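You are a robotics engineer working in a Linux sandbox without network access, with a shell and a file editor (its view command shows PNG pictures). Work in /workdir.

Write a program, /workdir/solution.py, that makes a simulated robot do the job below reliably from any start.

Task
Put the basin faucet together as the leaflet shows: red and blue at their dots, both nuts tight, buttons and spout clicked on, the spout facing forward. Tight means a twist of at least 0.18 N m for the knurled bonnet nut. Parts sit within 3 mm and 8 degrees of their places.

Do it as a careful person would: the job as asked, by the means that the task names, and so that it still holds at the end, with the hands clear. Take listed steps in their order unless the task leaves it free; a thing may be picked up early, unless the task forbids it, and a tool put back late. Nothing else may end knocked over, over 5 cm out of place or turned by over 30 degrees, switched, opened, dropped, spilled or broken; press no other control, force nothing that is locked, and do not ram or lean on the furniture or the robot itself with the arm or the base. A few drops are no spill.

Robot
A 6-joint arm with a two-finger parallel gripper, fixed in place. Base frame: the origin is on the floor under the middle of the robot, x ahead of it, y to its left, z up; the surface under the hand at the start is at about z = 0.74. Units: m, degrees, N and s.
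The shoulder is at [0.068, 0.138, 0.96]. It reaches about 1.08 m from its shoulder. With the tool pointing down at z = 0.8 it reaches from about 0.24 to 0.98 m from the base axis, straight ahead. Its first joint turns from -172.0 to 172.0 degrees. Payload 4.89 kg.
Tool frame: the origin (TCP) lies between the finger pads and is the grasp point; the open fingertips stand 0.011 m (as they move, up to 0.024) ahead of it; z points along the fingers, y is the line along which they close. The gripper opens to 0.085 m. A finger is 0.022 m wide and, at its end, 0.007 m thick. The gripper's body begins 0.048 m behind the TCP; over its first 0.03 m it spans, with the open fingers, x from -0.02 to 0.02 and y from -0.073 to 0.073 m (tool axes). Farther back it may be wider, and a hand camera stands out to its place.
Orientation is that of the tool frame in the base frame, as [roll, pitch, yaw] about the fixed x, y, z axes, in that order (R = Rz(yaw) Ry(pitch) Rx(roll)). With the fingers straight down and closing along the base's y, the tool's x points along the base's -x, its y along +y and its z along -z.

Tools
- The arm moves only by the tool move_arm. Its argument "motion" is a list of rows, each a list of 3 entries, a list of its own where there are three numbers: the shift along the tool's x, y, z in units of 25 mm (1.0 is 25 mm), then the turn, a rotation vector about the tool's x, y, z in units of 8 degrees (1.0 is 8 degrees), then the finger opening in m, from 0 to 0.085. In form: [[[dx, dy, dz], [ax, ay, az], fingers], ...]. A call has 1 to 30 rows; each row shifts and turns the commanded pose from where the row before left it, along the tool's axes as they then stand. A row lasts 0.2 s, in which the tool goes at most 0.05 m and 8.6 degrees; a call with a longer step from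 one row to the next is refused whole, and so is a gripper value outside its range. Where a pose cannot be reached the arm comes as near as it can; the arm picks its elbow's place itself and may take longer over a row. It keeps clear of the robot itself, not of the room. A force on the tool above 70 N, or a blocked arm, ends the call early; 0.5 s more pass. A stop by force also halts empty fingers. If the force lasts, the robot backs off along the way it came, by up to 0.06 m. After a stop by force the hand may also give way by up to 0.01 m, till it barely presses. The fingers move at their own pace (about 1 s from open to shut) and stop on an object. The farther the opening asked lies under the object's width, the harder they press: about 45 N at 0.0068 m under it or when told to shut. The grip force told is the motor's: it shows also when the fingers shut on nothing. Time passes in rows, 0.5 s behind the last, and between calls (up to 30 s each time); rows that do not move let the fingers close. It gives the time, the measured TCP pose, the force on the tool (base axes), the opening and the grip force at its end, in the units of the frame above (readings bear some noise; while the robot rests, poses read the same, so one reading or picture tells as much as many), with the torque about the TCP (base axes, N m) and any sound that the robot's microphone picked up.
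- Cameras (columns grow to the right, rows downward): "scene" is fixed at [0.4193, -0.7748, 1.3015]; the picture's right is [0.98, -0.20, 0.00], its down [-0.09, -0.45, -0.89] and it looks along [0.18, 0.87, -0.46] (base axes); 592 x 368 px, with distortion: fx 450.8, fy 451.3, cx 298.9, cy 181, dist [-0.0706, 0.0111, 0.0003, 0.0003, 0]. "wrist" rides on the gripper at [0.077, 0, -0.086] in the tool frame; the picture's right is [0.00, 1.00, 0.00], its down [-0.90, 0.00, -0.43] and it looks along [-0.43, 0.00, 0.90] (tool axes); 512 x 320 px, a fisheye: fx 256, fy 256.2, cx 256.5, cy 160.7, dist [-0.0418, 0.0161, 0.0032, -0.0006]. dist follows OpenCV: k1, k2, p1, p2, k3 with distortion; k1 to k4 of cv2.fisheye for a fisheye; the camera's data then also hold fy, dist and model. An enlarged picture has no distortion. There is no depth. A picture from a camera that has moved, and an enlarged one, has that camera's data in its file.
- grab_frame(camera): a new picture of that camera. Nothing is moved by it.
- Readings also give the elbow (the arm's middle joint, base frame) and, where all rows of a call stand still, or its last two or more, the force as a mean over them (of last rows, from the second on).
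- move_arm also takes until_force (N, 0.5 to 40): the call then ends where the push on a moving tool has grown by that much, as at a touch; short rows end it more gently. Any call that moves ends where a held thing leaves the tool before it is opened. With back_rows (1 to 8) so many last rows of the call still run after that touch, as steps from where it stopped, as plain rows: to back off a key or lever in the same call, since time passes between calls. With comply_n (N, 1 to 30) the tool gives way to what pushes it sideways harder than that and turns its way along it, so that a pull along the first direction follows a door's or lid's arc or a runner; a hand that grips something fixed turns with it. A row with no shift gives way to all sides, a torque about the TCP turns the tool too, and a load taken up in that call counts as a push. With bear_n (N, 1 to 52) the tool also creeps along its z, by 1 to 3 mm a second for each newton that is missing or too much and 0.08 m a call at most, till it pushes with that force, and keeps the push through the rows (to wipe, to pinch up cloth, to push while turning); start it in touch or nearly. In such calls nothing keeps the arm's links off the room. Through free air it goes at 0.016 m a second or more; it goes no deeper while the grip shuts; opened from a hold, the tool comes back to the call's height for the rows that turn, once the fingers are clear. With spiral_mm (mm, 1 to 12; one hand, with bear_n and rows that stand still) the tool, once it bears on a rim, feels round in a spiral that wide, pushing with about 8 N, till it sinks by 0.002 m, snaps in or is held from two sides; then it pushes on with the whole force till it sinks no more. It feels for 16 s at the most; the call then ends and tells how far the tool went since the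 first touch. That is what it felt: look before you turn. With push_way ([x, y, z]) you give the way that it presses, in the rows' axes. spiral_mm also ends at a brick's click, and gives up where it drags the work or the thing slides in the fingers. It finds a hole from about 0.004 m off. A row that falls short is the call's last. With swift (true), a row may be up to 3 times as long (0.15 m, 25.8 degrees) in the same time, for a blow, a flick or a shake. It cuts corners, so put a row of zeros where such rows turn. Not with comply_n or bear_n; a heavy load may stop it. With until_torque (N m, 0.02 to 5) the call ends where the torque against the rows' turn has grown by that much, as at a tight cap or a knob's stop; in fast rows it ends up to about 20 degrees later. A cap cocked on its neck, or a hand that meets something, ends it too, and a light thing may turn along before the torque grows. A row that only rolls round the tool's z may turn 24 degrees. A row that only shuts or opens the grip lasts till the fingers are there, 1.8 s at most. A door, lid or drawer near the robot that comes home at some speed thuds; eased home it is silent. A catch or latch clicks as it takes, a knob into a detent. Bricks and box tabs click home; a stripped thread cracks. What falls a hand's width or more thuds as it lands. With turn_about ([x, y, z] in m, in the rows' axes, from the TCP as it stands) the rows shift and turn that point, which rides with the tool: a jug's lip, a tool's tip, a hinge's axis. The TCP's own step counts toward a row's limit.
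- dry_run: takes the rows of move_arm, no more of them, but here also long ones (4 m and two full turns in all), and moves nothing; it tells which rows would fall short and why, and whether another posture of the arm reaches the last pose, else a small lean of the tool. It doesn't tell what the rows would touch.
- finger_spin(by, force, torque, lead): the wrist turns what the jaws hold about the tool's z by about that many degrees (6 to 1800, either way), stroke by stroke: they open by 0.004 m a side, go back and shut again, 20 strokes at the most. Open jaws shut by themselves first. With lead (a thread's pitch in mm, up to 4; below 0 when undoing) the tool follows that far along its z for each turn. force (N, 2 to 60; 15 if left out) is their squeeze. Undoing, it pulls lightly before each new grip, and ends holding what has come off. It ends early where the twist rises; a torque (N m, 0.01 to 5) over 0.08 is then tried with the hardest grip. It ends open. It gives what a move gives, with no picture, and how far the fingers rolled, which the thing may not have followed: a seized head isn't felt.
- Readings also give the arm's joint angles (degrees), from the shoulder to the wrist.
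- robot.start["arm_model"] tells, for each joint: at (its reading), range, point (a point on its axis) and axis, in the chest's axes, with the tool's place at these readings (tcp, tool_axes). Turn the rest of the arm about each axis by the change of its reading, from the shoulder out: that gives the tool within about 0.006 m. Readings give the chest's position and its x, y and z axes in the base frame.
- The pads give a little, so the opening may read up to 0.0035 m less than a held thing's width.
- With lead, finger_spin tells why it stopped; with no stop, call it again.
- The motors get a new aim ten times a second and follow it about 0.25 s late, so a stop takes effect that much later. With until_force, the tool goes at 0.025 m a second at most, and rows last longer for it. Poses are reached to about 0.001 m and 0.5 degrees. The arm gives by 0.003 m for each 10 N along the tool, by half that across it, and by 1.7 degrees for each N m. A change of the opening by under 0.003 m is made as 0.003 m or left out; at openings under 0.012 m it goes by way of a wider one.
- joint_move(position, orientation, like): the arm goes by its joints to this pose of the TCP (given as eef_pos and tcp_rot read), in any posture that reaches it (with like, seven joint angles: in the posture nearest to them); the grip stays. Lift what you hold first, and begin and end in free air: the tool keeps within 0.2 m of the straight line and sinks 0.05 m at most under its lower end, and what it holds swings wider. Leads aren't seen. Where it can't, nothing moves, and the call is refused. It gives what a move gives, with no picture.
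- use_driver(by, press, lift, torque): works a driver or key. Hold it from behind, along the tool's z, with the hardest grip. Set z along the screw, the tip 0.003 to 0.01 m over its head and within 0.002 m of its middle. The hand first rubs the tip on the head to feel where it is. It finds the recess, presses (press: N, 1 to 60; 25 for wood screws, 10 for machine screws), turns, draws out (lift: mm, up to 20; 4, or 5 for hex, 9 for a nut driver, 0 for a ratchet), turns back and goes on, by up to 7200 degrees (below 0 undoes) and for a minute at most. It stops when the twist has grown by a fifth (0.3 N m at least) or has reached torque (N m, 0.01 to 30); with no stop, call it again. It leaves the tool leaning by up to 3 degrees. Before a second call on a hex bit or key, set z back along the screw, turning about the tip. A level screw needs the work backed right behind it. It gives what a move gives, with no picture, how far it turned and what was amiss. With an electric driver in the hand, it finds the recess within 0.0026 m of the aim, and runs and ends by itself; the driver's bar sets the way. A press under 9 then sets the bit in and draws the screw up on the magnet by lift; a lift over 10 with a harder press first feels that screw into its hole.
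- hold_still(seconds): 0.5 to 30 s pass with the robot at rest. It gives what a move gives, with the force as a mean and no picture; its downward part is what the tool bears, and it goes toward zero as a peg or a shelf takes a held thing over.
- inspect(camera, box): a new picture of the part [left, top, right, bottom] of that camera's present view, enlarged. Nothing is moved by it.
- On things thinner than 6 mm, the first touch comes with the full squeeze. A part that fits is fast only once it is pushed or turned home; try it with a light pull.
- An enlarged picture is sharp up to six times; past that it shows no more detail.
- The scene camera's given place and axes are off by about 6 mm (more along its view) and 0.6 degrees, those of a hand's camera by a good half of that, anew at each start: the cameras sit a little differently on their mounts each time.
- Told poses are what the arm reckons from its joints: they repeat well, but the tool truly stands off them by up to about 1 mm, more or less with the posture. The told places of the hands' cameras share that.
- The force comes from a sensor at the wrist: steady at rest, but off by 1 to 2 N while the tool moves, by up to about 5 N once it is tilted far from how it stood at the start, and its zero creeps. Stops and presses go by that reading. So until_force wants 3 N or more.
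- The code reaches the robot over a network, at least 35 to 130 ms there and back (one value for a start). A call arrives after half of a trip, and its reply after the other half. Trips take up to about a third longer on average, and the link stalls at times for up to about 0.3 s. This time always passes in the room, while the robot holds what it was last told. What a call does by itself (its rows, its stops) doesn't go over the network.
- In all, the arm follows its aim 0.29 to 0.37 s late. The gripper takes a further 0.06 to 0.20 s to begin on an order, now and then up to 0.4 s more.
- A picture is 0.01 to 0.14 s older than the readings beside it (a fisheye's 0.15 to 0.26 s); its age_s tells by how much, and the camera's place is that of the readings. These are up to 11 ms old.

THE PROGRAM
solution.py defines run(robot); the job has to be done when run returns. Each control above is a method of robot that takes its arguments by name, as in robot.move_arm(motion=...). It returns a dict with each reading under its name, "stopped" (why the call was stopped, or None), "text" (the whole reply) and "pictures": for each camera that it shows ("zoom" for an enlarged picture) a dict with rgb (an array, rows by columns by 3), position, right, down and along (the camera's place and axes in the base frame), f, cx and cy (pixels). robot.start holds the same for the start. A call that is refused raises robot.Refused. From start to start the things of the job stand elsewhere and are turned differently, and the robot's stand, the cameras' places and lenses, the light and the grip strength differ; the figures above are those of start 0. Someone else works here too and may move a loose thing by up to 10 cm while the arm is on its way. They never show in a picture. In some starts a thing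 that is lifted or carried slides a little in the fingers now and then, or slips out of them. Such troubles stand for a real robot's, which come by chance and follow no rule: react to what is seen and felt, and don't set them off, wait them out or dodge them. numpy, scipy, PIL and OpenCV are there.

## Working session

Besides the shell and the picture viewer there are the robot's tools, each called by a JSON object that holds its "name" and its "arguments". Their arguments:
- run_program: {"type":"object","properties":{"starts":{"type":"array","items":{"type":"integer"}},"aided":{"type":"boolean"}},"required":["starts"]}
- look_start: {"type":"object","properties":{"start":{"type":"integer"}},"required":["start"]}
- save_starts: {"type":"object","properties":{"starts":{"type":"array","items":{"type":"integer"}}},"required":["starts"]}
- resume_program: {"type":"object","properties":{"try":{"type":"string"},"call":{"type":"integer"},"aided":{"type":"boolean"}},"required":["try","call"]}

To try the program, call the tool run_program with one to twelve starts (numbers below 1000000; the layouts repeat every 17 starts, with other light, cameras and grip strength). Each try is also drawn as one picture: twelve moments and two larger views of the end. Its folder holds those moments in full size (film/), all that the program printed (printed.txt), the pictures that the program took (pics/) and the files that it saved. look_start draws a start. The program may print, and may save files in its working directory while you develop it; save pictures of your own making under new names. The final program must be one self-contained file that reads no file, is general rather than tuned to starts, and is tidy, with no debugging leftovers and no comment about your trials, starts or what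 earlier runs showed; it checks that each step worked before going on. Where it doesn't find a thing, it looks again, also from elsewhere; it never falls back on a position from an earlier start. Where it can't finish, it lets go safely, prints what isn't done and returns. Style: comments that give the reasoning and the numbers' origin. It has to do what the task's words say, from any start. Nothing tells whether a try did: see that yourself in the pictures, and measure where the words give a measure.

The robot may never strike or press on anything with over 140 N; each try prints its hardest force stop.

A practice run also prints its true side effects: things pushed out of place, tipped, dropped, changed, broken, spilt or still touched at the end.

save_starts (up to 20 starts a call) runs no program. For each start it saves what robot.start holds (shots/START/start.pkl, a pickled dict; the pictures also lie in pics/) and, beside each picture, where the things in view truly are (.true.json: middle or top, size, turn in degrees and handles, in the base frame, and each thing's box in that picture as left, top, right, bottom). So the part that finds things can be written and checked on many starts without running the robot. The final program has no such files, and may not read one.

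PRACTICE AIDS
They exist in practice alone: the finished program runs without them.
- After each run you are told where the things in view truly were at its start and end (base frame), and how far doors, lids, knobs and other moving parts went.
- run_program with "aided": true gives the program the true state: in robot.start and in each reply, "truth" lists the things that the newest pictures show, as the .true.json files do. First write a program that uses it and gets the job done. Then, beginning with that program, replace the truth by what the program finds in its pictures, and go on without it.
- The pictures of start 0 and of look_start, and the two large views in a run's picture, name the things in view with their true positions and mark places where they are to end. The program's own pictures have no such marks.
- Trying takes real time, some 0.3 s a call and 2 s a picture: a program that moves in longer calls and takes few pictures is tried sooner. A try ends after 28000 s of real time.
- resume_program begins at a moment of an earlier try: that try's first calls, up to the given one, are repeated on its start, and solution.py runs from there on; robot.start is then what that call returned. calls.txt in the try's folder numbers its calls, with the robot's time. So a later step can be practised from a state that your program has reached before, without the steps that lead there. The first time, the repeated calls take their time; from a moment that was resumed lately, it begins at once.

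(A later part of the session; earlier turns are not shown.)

View /workdir/runs/080_start371/film.png

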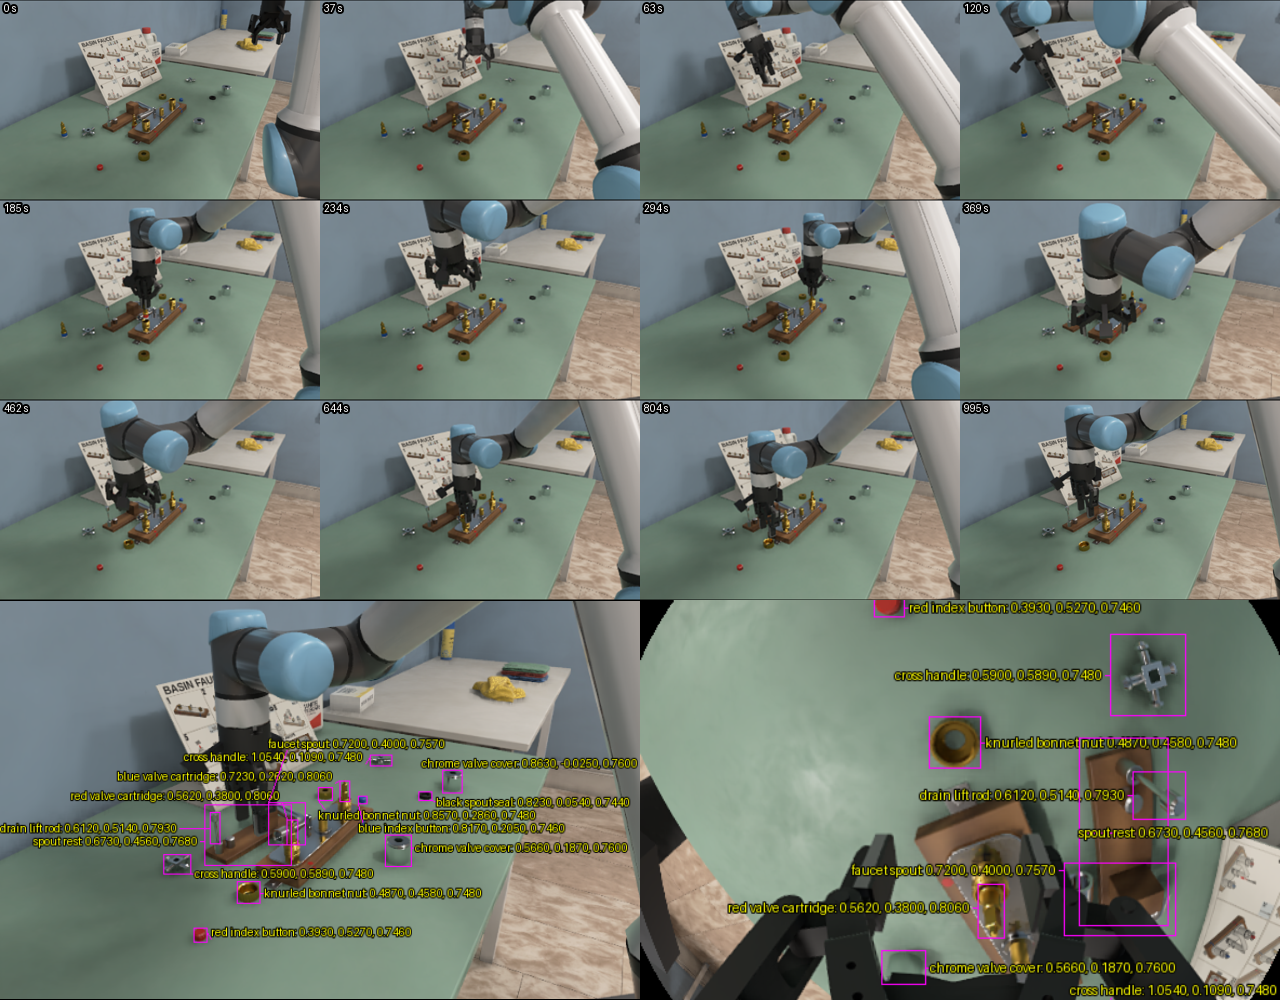

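```bash
cd /workdir && ls runs/080_start371 runs/080_start371/pics | head -150 && sed -n 1,5p runs/080_start371/calls.txt | cut -c1-300 && cat tmp/pics.py
```

```text
runs/080_start371:
calls.txt
film
film.png
pics
printed.txt
solution.py

runs/080_start371/pics:
000_scene.json
000_scene.png
000_wrist.json
000_wrist.png
003_zoom.json
003_zoom.png
007_zoom.json
007_zoom.png
010_zoom.json
010_zoom.png
014_zoom.json
014_zoom.png
017_zoom.json
017_zoom.png
021_zoom.json
021_zoom.png
024_zoom.json
024_zoom.png
028_zoom.json
028_zoom.png
032_zoom.json
032_zoom.png
035_zoom.json
035_zoom.png
039_zoom.json
039_zoom.png
043_zoom.json
043_zoom.png
046_zoom.json
046_zoom.png
050_zoom.json
050_zoom.png
054_zoom.json
054_zoom.png
057_zoom.json
057_zoom.png
061_zoom.json
061_zoom.png
064_zoom.json
064_zoom.png
068_zoom.json
068_zoom.png
071_zoom.json
071_zoom.png
075_zoom.json
075_zoom.png
078_zoom.json
078_zoom.png
082_zoom.json
082_zoom.png
085_zoom.json
085_zoom.png
089_zoom.json
089_zoom.png
093_zoom.json
093_zoom.png
096_zoom.json
096_zoom.png
100_zoom.json
100_zoom.png
103_zoom.json
103_zoom.png
107_zoom.json
107_zoom.png
114_zoom.json
114_zoom.png
136_zoom.json
136_zoom.png
139_zoom.json
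139_zoom.png
143_zoom.json
143_zoom.png
146_zoom.json
146_zoom.png
150_zoom.json
150_zoom.png
153_zoom.json
153_zoom.png
160_zoom.json
160_zoom.png
182_zoom.json
182_zoom.png
185_zoom.json
185_zoom.png
188_zoom.json
188_zoom.png
192_zoom.json
192_zoom.png
195_zoom.json
195_zoom.png
198_zoom.json
198_zoom.png
209_zoom.json
209_zoom.png
213_zoom.json
213_zoom.png
216_zoom.json
216_zoom.png
219_zoom.json
219_zoom.png
222_zoom.json
222_zoom.png
226_zoom.json
226_zoom.png
229_zoom.json
229_zoom.png
232_zoom.json
232_zoom.png
243_zoom.json
243_zoom.png
246_zoom.json
246_zoom.png
250_zoom.json
250_zoom.png
253_zoom.json
253_zoom.png
256_zoom.json
256_zoom.png
259_zoom.json
259_zoom.png
263_zoom.json
263_zoom.png
266_zoom.json
266_zoom.png
269_zoom.json
269_zoom.png
272_zoom.json
272_zoom.png
276_zoom.json
276_zoom.png
282_zoom.json
282_zoom.png
317_zoom.json
317_zoom.png
320_zoom.json
320_zoom.png
323_zoom.json
323_zoom.png
329_zoom.json
329_zoom.png
364_zoom.json
1 3.1 s move_arm
2 4.1 s hold_still
3 4.2 s inspect
4 6.4 s move_arm
5 7.5 s hold_still
import sys,glob,cv2,numpy as np
run=sys.argv[1]; a,b=map(int,sys.argv[2:4])
calls=[int(l.split()[0]) for l in open(f'/workdir/runs/{run}/calls.txt') if 'inspect' in l]
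P=sorted(glob.glob(f'/workdir/runs/{run}/pics/*_zoom.png'),key=lambda f:int(f.split('/')[-1].split('_')[0]))
print(len(calls),len(P)); I=[]
for c,p in zip(calls,P):
    if a<=c<=b:
        im=cv2.resize(cv2.imread(p),(320,320),interpolation=cv2.INTER_AREA); cv2.putText(im,str(c),(5,20),0,0.7,(255,255,255),2); I.append(im)
I+=[I[0]*0]*(-len(I)%4)
cv2.imwrite('/workdir/tmp/m.png',np.vstack([np.hstack(I[i:i+4]) for i in range(0,len(I),4)]))
```

```bash
cd /workdir && sed -n 1760,2173p solution.py
```

```text
        self.arm.feel(self.arm.aim @ shift(-APPROACH * Z), 12)

    def clear(self):
        """After a setback, get the hand empty and clear; a part that is still in it goes back the way it came."""
        arm = self.arm
        if arm.held:
            arm.unload()
            try:
                arm.feel(shift(APPROACH * Z) @ arm.aim, 14)
                travel(arm, self.world.room(), self.lifted)
            except Setback:
                if not arm.held:
                    raise
                # With no way back, it is set down on what lies below.
                arm.feel(shift(-(height_of(arm.fingertips()) - 2) * MM * Z) @ arm.aim, 4, 2 * MM)
                return self.let_go()
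            arm.feel(self.taken, 4, 2 * MM)
            self.let_go(self.taken @ inverse(self.grip.pose))
        elif self.name:
            self.world.last_seen[self.name] = arm.fingertips()
            arm.unload()
            arm.grip(max(arm.width, self.grip.opening))
            self.withdraw()

    def set_aside(self, name):
        """Move a part that is too far, hemmed in or the wrong way up to a free spot. Tells whether there was a way."""
        body, room = self.world.things[name], self.world.room(name)
        part, spot = body.shape, self.world.free_spot(name, body.middle())
        if part is SPOUT:
            on_side = [turn(X, 90), turn(X, -90)]
        else:
            on_side = [lying(part)[0] @ spin for spin in yaws(360, 30)]
        # What fell on a deck is gripped as if it lay on the table, with 1 mm more room under the fingers.
        raised = floor_under(body.middle(), self.world.others(name)) - TABLE
        lowered = shift(-(raised + MM) * Z) @ body.pose if raised and part is not SPOUT else body.pose
        # The hand tilts by 60 degrees at most, so what is upside down is first laid on its side,
        # and where there is no room to tilt it is carried into the open as it is.
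        choices = [[np.eye(4)], on_side, [turn(X, 180)]][:2 - upright(body) + upright(flipped(body))]
        if part in (SPOUT, ROD):
            choices = [on_side]
        # Tilted fingertips may reach past a small part; it then has to be let go a little over the table.
        for attitudes, floor in itertools.product(choices, (TABLE, TABLE + 4 * MM, TABLE + 8 * MM)):
            plans = []
            for attitude in attitudes:
                place = resting(part, attitude, spot, floor).pose
                goals = [(about(spot, yaw) @ place, awkwardness(room, spot, yaw @ place)) for yaw in yaws(360, 30)]
                plans.append(self.plan(name, other_grips(part, [lowered, place]), goals))
            if plan := min(filter(None, plans), key=lambda plan: plan.cost, default=None):
                self.close_on(name, plan.grip)
                self.lift(plumb=False)
                self.hover(plan.goal, 0.025)
                self.arm.feel(self.over(plan.goal, -APPROACH), 4, 2 * MM)
                self.let_go(resting(part, pose(plan.goal[:3, :3]), spot).pose)
                return True
        return False

    def move_neighbour(self, name):
        """Set aside a loose part that leaves less than a finger's room beside this one. Tells whether one was."""
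        things = self.world.things
        return any(self.scout.locate(other) and self.set_aside(other) for other in KIT
                   if other in things.keys() - self.world.mounted - {name}
                   and things[other].distance(things[name].skin()).min() < 0.025)

    def drag_clear(self, name):
        """Draw a hemmed-in part out into the open, with the shut fingertips bearing lightly on its top."""
        arm, room, body = self.arm, self.world.room(name), self.world.things[name]
        skin = body.skin()
        top = skin[skin[:, 2] > skin[:, 2].max() - MM].mean(0)
        way = max(circle(1, 0.3), key=lambda way: sum(room.distance(body.at(shift(far * MM * way) @ body.pose))
                                                      for far in (5, 10, 20, 40)))
        # The fingertips are 22 mm wide, so they still bear on the top when they keep 8 mm off to the open side.
        grips = [Grip(inverse(body.pose) @ shift(top + aside * MM * way + fingertip(0) * Z) @ tool_attitude(yaw),
                      0, 0, aside / 20, False) for aside in (0, 4, 8) for yaw in range(0, 360, 15)]
        plan = self.plan(name, grips, [(shift(0.04 * way) @ body.pose, 0)])
        if not plan:
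            raise Setback("there is no way to take hold of it")
        self.touch(name, plan.grip)
        arm.bear(5, straight(arm.aim, shift(0.04 * way) @ arm.aim, 2 * MM))
        self.world.things[name] = body.at(plan.goal)
        self.withdraw()


# ------------------------------------------------------------------ the job

# Heights of a part's foot over the table, in mm: clear of all that stands at its seat, past
# the last ledge on which it can catch on its way down, the most that passes for home, and home.
Heights = namedtuple("Heights", "clear entered passable home")
Step = namedtuple("Step", "name place heights finish")

# Push fits take 45 N at most, and 52 N is all that the arm can bear on them with. The
# arm is a spring that lets fly when a fit gives way, so the push grows in small steps.
PUSHES = (12, 19, 26, 33, 40, 46, 52, 52)


class Assembly:
    """The leaflet's steps: each is tried till a look at the result bears it out."""

    def __init__(self, robot):
        self.arm = Arm(robot)
        self.world = World(self.arm.kinematics)
        self.scout = Scout(self.arm, self.world)
        self.hands = Hands(self.arm, self.world, self.scout)
        self.silent = set()

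    def steps(self):
        base = self.world.things["base"]
        views = self.scout.look_round(carry(base.pose, np.r_[0, DOTS[0][1], 21] * MM), 0.26, 2)
        dots = [square(carry(base.pose, np.r_[dot, 21] * MM), 3 * MM, MM) for dot in DOTS]
        redness = [paint_share(views, dot, RED).mean() - paint_share(views, dot, BLUE).mean() for dot in dots]
        if abs(redness[0] - redness[1]) < 0.2:
            raise Setback("the red and the blue dot are not to be seen")
        valves = dict(zip(("hot", "cold"), SOCKETS if redness[0] > redness[1] else SOCKETS[::-1]))
        self.pair_up(base.pose[:3, 0] * valves["hot"][0])
        layers = (("cartridge", Heights(66, 49.5, 37.2, 35), self.push_home),
                  ("nut", Heights(104, 52.5, 45.8, 44.4), self.screw_down),
                  ("cover", Heights(104, 32.5, 32, 30), self.leave),
                  ("handle", Heights(104, 75.5, 74.5, 72.8), self.leave),
                  ("button", Heights(106, 93, 92, 90), self.click_on))
        return [*(Step(f"{side} {kind}", socket, heights, finish)
                  for kind, heights, finish in layers for side, socket in valves.items()),
                Step("seal", POST, Heights(72, 62, 36.5, 34.5), self.push_over),
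                Step("spout", POST, Heights(72, 50, 45, 42.5), self.swing_and_click),
                Step("lift rod", GUIDE, Heights(66, 38, 34.5, 32), self.leave)]

    def pair_up(self, hot_side):
        """Of two like parts each valve gets the one on its side, so that none is carried across the work."""
        things = self.world.things
        for hot, cold in ((f"hot {kind}", f"cold {kind}") for kind in ("nut", "cover", "handle")):
            if hot in things and cold in things and (things[hot].middle() - things[cold].middle()) @ hot_side < 0:
                things[hot], things[cold] = things[cold], things[hot]

    def seat(self, step):
        """The part's pose at home. The spout's x, and so its nozzle, points to the base's front."""
        return self.world.things["base"].pose @ shift(np.r_[step.place, step.heights.home] * MM) @ turn(Z, -90)

    def seats(self, step):
        """The poses at which the part may be put on, each with a cost."""
        part = KIT[step.name]
        if part is SPOUT:
            # It swivels till it clicks, so it may go on askew if the hand needs the room beside a valve.
            return [(self.seat(step) @ turn(Z, yaw), abs(yaw) / 300) for yaw in range(-50, 51, 10)]
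        return [(self.seat(step) @ yaw, 0) for yaw in yaws(360, part.period or 30)]

    def squared(self, step, place):
        """A pose set upright over the seat, at the same height and at the nearest yaw at which the part may sit."""
        seat = self.seat(step)
        yaw = heading(place[:3, 0]) - skew_of(place, seat, KIT[step.name].period)
        return shift([*seat[:2, 3], place[2, 3]]) @ turn(Z, yaw)

    def is_on(self, step):
        """Whether the part has been put on its seat, home or not."""
        body = self.world.things[step.name]
        # The seal swivels on the post's tip as on a ball.
        aside, tilt = (4, 40) if body.shape is SEAL else (6, 12)
        return (np.linalg.norm((body.pose - self.seat(step))[:2, 3]) < aside * MM and angle(body.pose[:3, 2], Z) < tilt
                and height_of(body.pose) < step.heights.clear - 6)

    def locate(self, step):
        """Make sure where the part is. Its seat is looked at first if it was last there, and else last."""
        world, name = self.world, step.name
        last = world.things[name].pose[:3, 3] if name in world.things else world.last_seen.get(name, np.zeros(3))
        if np.linalg.norm((last - self.seat(step)[:3, 3])[:2]) < 0.03 and self.inspect(step):
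            return
        if not (self.scout.locate(name) or self.inspect(step)):
            raise Setback("it is nowhere to be seen")

    def bring(self, step):
        """Put the part on its seat from wherever it lies, and keep hold of it."""
        name, part, hands = step.name, KIT[step.name], self.hands
        # What lies upside down and far away has to be set aside three times.
        for _ in range(4):
            self.locate(step)
            if self.is_on(step):
                return
            body = self.world.things[name]
            plan = upright(body) and hands.plan(name, working_grips(part), self.seats(step),
                                                self.seat(step) if part is SPOUT else None)
            if not plan and part in (SPOUT, ROD):
                plan = hands.plan(name, other_grips(part, [body.pose, self.seat(step)]), self.seats(step))
            if plan:
                hands.close_on(name, plan.grip)
                hands.lift(plumb=plan.grip.working and part is not SPOUT)
                hands.hover(plan.goal, (step.heights.clear - step.heights.home) * MM)
                return self.work_down(step)
            if not (hands.set_aside(name) or hands.move_neighbour(name)):
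                hands.drag_clear(name)
        raise Setback("it could not be brought into a good grip")

    def work_down(self, step):
        """Lower the held part. Where it stops, push lightly, then feel round for the way in, then rock it."""
        arm, hands = self.arm, self.hands
        if arm.held.shape is SEAL:
            # Its hole is squeezed too narrow for the post, so it is only set on the post's tip, 59 mm up.
            arm.feel(shift((59 - height_of(hands.held_pose())) * MM * Z) @ arm.aim, 4, 2 * MM)
            return
        spiral = functools.partial(arm.bear, 10, spiral_mm=3)
        remedies = [lambda: arm.bear(10), spiral, spiral, lambda: self.rock(2), spiral, lambda: self.rock(3), spiral]
        while True:
            way = max(height_of(hands.held_pose()) - step.heights.home + 6, 3)
            if not arm.feel(shift(-way * MM * Z) @ arm.aim, 4, 2 * MM):
                raise Setback("it finds nothing to rest on")
            if height_of(hands.held_pose()) < step.heights.entered:
                return
            if not remedies:
                raise Setback("it does not go on")
            remedies.pop(0)()
            arm.unload()

    def rock(self, degrees):
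        """Bear on the held part while it is tilted and twisted to and fro about its foot."""
        foot = self.hands.held_pose()[:3, 3]
        turns = [turn(axis, side * degrees) for side in (1, -1) for axis in (X, Y, 1.5 * Z)] + [np.eye(4)]
        self.arm.bear(12, [about(foot, rock) @ self.arm.aim for rock in turns for _ in range(3)])

    def release(self, step):
        self.hands.let_go()
        if not (self.inspect(step) and self.is_on(step)):
            raise Setback("it did not stay on its seat")

    def hold(self, step):
        """Have the part, which is on its seat, in the working grip and as far down as it goes freely."""
        arm, hands = self.arm, self.hands
        if arm.held and hands.grip.working:
            return
        if arm.held:
            self.release(step)
        part, place = self.world.things[step.name]
        plan = hands.plan(step.name, working_grips(part), [(place, 0)], self.squared(step, place))
        if not plan:
            raise Setback("there is no room to take hold of it")
        hands.close_on(step.name, plan.grip)
        # What fell on its seat may lie askew. The spout is turned later, when the post guides it.
        if part is not SPOUT:
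            self.square_up(step)
        self.work_down(step)

    def square_up(self, step):
        arm, now = self.arm, self.hands.held_pose()
        goal = self.squared(step, now)
        arm.follow(paced(lambda share: blend(now, goal, share) @ inverse(now) @ arm.aim, 2 * MM),
                   steer=False, until_force=25)

    def press(self, done):
        """Bear down ever harder till it is done, and a step harder to be sure."""
        arm, width, sure = self.arm, self.arm.width, False
        for force in PUSHES:
            arm.bear(force)
            if sure:
                break
            if "passed its limit" in str(arm.reply["stopped"]) or arm.width > width + 1.4 * MM:
                raise Setback("the fingers are slipping off it")
            sure = done()
        arm.unload()

    def touch_top(self, step, top, width):
        """Set the empty fingertips, width apart, on the part's top, which lies at least so many mm over the table."""
        self.world.things[step.name] = Body(KIT[step.name], self.seat(step))
        # The fingers pass closer to the post than a plan allows, so they are planned for a little wider.
        grips = from_above((top - step.heights.home) * MM, width + 3 * MM, ALL_ROUND, [(width + 3 * MM, 0)])
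        plan = self.hands.plan(step.name, grips, [(self.seat(step), 0)])
        if not plan:
            raise Setback("there is no room to press on it")
        self.hands.touch(step.name, plan.grip._replace(opening=width))

    # The ways to finish a step. Each begins with the part on its seat.

    def leave(self, step):
        """Covers, handles and the rod just rest in their places."""
        if not self.arm.held:
            self.hold(step)
        self.hands.let_go()

    def push_home(self, step):
        """The pads slip at some 20 N; the fingertips then push on the cartridge's neck, 37 mm over its foot."""
        self.hold(step)
        self.press(lambda: height_of(self.arm.fingertips()) < step.heights.home + 37.5)
        self.hands.let_go(self.seat(step))

    def screw_down(self, step):
        """0.25 N m leaves a good margin over the 0.18 asked for. The thread has three turns of 1.75 mm."""
        arm = self.arm
        self.hold(step)
        # Each stroke grips anew; where the nut has slid toward the fingertips, it would catch the cartridge instead.
        if height_of(arm.fingertips()) > step.heights.entered + 4:
            self.release(step)
            self.hold(step)
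        self.world.things[step.name], arm.held = Body(NUT, self.seat(step)), None
        for _ in range(4):
            arm.note(arm.robot.finger_spin(by=1080, force=15, torque=0.25, lead=1.75), resync=True)
            if stopped := arm.reply["stopped"]:
                break
        arm.opening = arm.width
        self.hands.withdraw()
        if "rose to the torque" not in str(stopped):
            raise Setback("it does not get tight")

    def click_on(self, step):
        if self.arm.held:
            self.release(step)
        self.touch_top(step, step.heights.home + 10.8, 0)
        self.press(lambda: self.arm.clicked)
        self.hands.withdraw()
        self.demand_click(step)

    def push_over(self, step):
        """Let go on the post's tip, 60 mm up, the seal rounds out but may hang askew.

        Fingertips 12 mm apart can't skid off it; they level it and push it flush
        with the tip. Then they straddle the post and push it the rest of the way.
        """
        arm, top = self.arm, step.heights.home + 8
        if arm.held:
            # Let go at once it may spring off the post, so the fingers first ease off and follow it down.
            seal, arm.held = arm.held, None
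            arm.grip(0.029)
            arm.feel(shift(-2.5 * MM * Z) @ arm.aim, 3, 1 * MM)
            arm.held = seal
            self.release(step)
        if height_of(self.world.things[step.name].middle()) > 56:
            self.touch_top(step, 62.5, 0.012)
            arm.bear(15)
            # A millimetre off centre, it hangs on the post's bevel however hard it is pressed.
            if height_of(arm.fingertips()) > 63.5:
                arm.bear(15, spiral_mm=3)
            arm.unload()
            self.hands.withdraw()
        self.touch_top(step, top, 0.021)
        self.press(lambda: height_of(arm.fingertips()) < top + 2)
        if height_of(arm.fingertips()) < top - 4:
            raise Setback("it is not under the fingertips")
        self.hands.withdraw()

    def swing_and_click(self, step):
        """Once it has clicked the spout no longer swivels, so it is turned to the front first."""
        self.hold(step)
        self.square_up(step)
        self.press(lambda: self.arm.clicked)
        self.hands.let_go(self.seat(step))
        self.demand_click(step)

    def demand_click(self, step):
        """A click moves a part by only 2 mm, too little to be sure of by eye, so a silent one gets a second go."""
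        if self.arm.clicked:
            return
        if step.name not in self.silent:
            self.silent.add(step.name)
            raise Setback("it has not clicked")
        print(f"No click was heard from the {step.name}, though it was pressed twice with all force.")

    def inspect(self, step, sides=3):
        """Look at the part's seat from several sides. Tells whether it is there, and if so notes how it lies."""
        world, seat, part = self.world, self.seat(step), KIT[step.name]
        others = world.others(step.name)
        views = self.scout.look_round(carry(seat, part.middle) + 0.01 * Z, 2 * part.radius + 0.04,
                                      sides + 2 * (part is SPOUT), others)
        heights = (0, 5) if part is SPOUT else (0, 2, 5, 9, 14, 19, 24)
        guesses = [Body(part, shift(high * MM * Z) @ seat @ yaw)
                   for high in heights for yaw in yaws(part.period or 1, 7.5)]
        guesses.sort(key=lambda guess: -quality(views, guess, others))
        found = best_fit(views, guesses[:8], others, freedom((1, 1, 3), (3, 3, 10)), (8 if part is SPOUT else 3) * MM)
        if part is SPOUT:
            found = best_fit(views, [found[1]], others, ANY_WAY, 4 * MM)
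            if found[0] < SURE:
                found = best_of([found, find_spout(views, world.table, found[1].middle(), others, 5)])
        elif part is SEAL or found[0] < SURE:
            level = seat @ turn(Z, skew_of(found[1].pose, seat, part.period))
            slants = (15, 35, 55, 75) if part is SEAL else (15, 35)
            tilts = [turn(axis, degrees) for axis in circle(1, 1) for degrees in slants]
            guesses = [Body(part, shift(high * MM * Z) @ level @ tilt) for high in (5, 12, 19, 26) for tilt in tilts]
            found = best_of([found, best_fit(views, guesses, others, ANY_WAY, 4 * MM)])
        there = found[0] > credible(part, seated=True)
        if there:
            world.things[step.name] = found[1]
        return there

    def is_home(self, step):
        """Whether the part was seen at home, with a margin to the task's 3 mm and 8 degrees."""
        (part, place), seat = self.world.things[step.name], self.seat(step)
        aside = (carry(place, part.middle * Z) - seat[:3, 3])[:2]
        return (np.linalg.norm(aside) < 2.5 * MM and height_of(place) < step.heights.passable
                and angle(place[:3, 2], Z) < 6.5 and abs(skew_of(place, seat, part.period)) < 6.5)

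    def check(self, step):
        """Three views can misjudge a height by some mm, so six have to agree before the work is done again."""
        if not any(self.inspect(step, sides) and self.is_home(step) for sides in (3, 6)):
            raise Setback("it does not sit right")

    def mount(self, step):
        self.arm.clicked = False
        for _ in range(8):
            try:
                self.hands.clear()
                self.bring(step)
                step.finish(step)
                self.check(step)
                self.world.mounted.add(step.name)
                return print(f"The {step.name} is on.")
            except (Setback, self.arm.robot.Refused) as setback:
                print(f"The {step.name}: {setback}.")
        self.hands.clear()
        raise Setback(f"the {step.name} could not be put on")

    def work(self):
        self.scout.open_up()
        for step in self.steps():
            self.mount(step)


def run(robot):
    assembly = Assembly(robot)
    try:
        assembly.work()
    except (Setback, robot.Refused) as trouble:
        print(f"Stopped: {trouble}. Not done:", ", ".join(name for name in KIT if name not in assembly.world.mounted))
```

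```bash
cd /workdir && python3 tmp/pics.py 080_start371 185 330 && sed -n 195,452p runs/080_start371/calls.txt | awk '{printf "%s:%s:%s ", $1,$2,substr($4,1,6)}'
```

```text
80 80
195:394.6:inspec 196:397.8:move_a 197:398.8:hold_s 198:398.8:inspec 199:407.8:move_a 200:408.8:hold_s 201:408.8:inspec 202:412.2:move_a 203:414.3:move_a 204:417.6:move_a 205:420.1:move_a 206:421.0:move_a 207:422.3:move_a 208:425.5:move_a 209:428.0:move_a 210:429.0:hold_s 211:429.1:inspec 212:432.5:move_a 213:433.5:hold_s 214:433.5:inspec 215:437.9:move_a 216:439.0:hold_s 217:439.0:inspec 218:448.0:move_a 219:449.1:hold_s 220:449.1:inspec 221:452.7:move_a 222:453.7:hold_s 223:453.8:inspec 224:456.9:move_a 225:458.0:hold_s 226:458.0:inspec 227:461.6:move_a 228:462.6:hold_s 229:462.7:inspec 230:465.9:move_a 231:466.9:hold_s 232:467.0:inspec 233:479.3:move_a 234:480.3:hold_s 235:480.4:inspec 236:483.4:move_a 237:484.4:hold_s 238:484.4:inspec 239:490.0:move_a 240:491.0:hold_s 241:491.1:inspec 242:494.5:move_a 243:496.6:move_a 244:499.8:move_a 245:502.5:move_a 246:503.6:hold_s 247:503.6:inspec 248:504.7:move_a 249:510.4:move_a 250:513.1:move_a 251:514.0:move_a 252:515.1:move_a 253:522.3:move_a 254:523.8:move_a 255:524.9:move_a 256:531.9:move_a 257:532.7:move_a 258:533.9:move_a 259:538.8:move_a 260:539.6:move_a 261:540.7:move_a 262:548.6:move_a 263:549.5:move_a 264:550.6:move_a 265:555.5:move_a 266:556.3:move_a 267:557.4:move_a 268:563.8:move_a 269:564.7:move_a 270:565.8:move_a 271:566.7:move_a 272:570.0:move_a 273:572.7:move_a 274:578.4:move_a 275:579.8:move_a 276:583.1:move_a 277:586.0:move_a 278:587.0:hold_s 279:587.1:inspec 280:590.3:move_a 281:591.3:hold_s 282:591.4:inspec 283:596.7:move_a 284:597.7:hold_s 285:597.7:inspec 286:601.1:move_a 287:603.2:move_a 288:606.5:move_a 289:609.2:move_a 290:610.2:hold_s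 291:610.3:inspec 292:611.4:move_a 293:617.5:move_a 294:620.1:move_a 295:621.0:move_a 296:622.1:move_a 297:628.9:move_a 298:629.8:move_a 299:630.9:move_a 300:636.9:move_a 301:637.8:move_a 302:638.9:move_a 303:643.8:move_a 304:644.7:move_a 305:645.7:move_a 306:652.8:move_a 307:653.7:move_a 308:654.8:move_a 309:659.7:move_a 310:660.5:move_a 311:661.6:move_a 312:668.5:move_a 313:669.3:move_a 314:670.5:move_a 315:671.4:move_a 316:674.6:move_a 317:677.3:move_a 318:683.2:move_a 319:684.4:move_a 320:687.7:move_a 321:690.6:move_a 322:691.7:hold_s 323:691.7:inspec 324:694.9:move_a 325:695.9:hold_s 326:696.0:inspec 327:701.3:move_a 328:702.4:hold_s 329:702.4:inspec 330:705.8:move_a 331:707.9:move_a 332:711.1:move_a 333:713.9:move_a 334:714.9:hold_s 335:714.9:inspec 336:716.0:move_a 337:721.7:move_a 338:724.4:move_a 339:725.3:move_a 340:726.4:move_a 341:733.9:move_a 342:734.7:move_a 343:735.9:move_a 344:741.3:move_a 345:742.2:move_a 346:743.3:move_a 347:748.2:move_a 348:749.0:move_a 349:750.2:move_a 350:756.8:move_a 351:757.6:move_a 352:758.7:move_a 353:763.6:move_a 354:764.4:move_a 355:765.6:move_a 356:771.4:move_a 357:772.2:move_a 358:773.4:move_a 359:774.3:move_a 360:777.5:move_a 361:780.3:move_a 362:785.9:move_a 363:787.2:move_a 364:790.5:move_a 365:793.5:move_a 366:794.5:hold_s 367:794.6:inspec 368:797.8:move_a 369:798.8:hold_s 370:798.8:inspec 371:804.4:move_a 372:805.4:hold_s 373:805.5:inspec 374:808.9:move_a 375:811.0:move_a 376:814.2:move_a 377:816.9:move_a 378:818.0:hold_s 379:818.0:inspec 380:819.1:move_a 381:824.8:move_a 382:827.5:move_a 383:828.4:move_a 384:829.5:move_a 385:836.4:move_a 386:837.3:move_a 387:838.4:move_a 388:844.4:move_a 389:845.2:move_a 390:846.3:move_a 391:851.2:move_a 392:852.1:move_a 393:853.2:move_a 394:860.4:move_a 395:861.3:move_a 396:862.4:move_a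 397:867.3:move_a 398:868.1:move_a 399:869.3:move_a 400:876.3:move_a 401:877.1:move_a 402:878.2:move_a 403:879.0:move_a 404:882.3:move_a 405:885.0:move_a 406:890.7:move_a 407:892.0:move_a 408:895.2:move_a 409:898.2:move_a 410:899.3:hold_s 411:899.3:inspec 412:902.5:move_a 413:903.5:hold_s 414:903.6:inspec 415:909.0:move_a 416:910.0:hold_s 417:910.1:inspec 418:913.5:move_a 419:915.6:move_a 420:918.9:move_a 421:921.6:move_a 422:922.6:hold_s 423:922.6:inspec 424:923.7:move_a 425:929.5:move_a 426:932.2:move_a 427:933.0:move_a 428:934.1:move_a 429:941.5:move_a 430:942.4:move_a 431:943.5:move_a 432:949.3:move_a 433:950.1:move_a 434:951.3:move_a 435:956.2:move_a 436:957.1:move_a 437:958.1:move_a 438:965.0:move_a 439:965.9:move_a 440:967.0:move_a 441:971.9:move_a 442:972.8:move_a 443:973.9:move_a 444:980.6:move_a 445:981.5:move_a 446:982.6:move_a 447:983.5:move_a 448:986.8:move_a 449:989.3:move_a 450:990.2:move_a 451:991.7:move_a 452:994.9:move_a 
```

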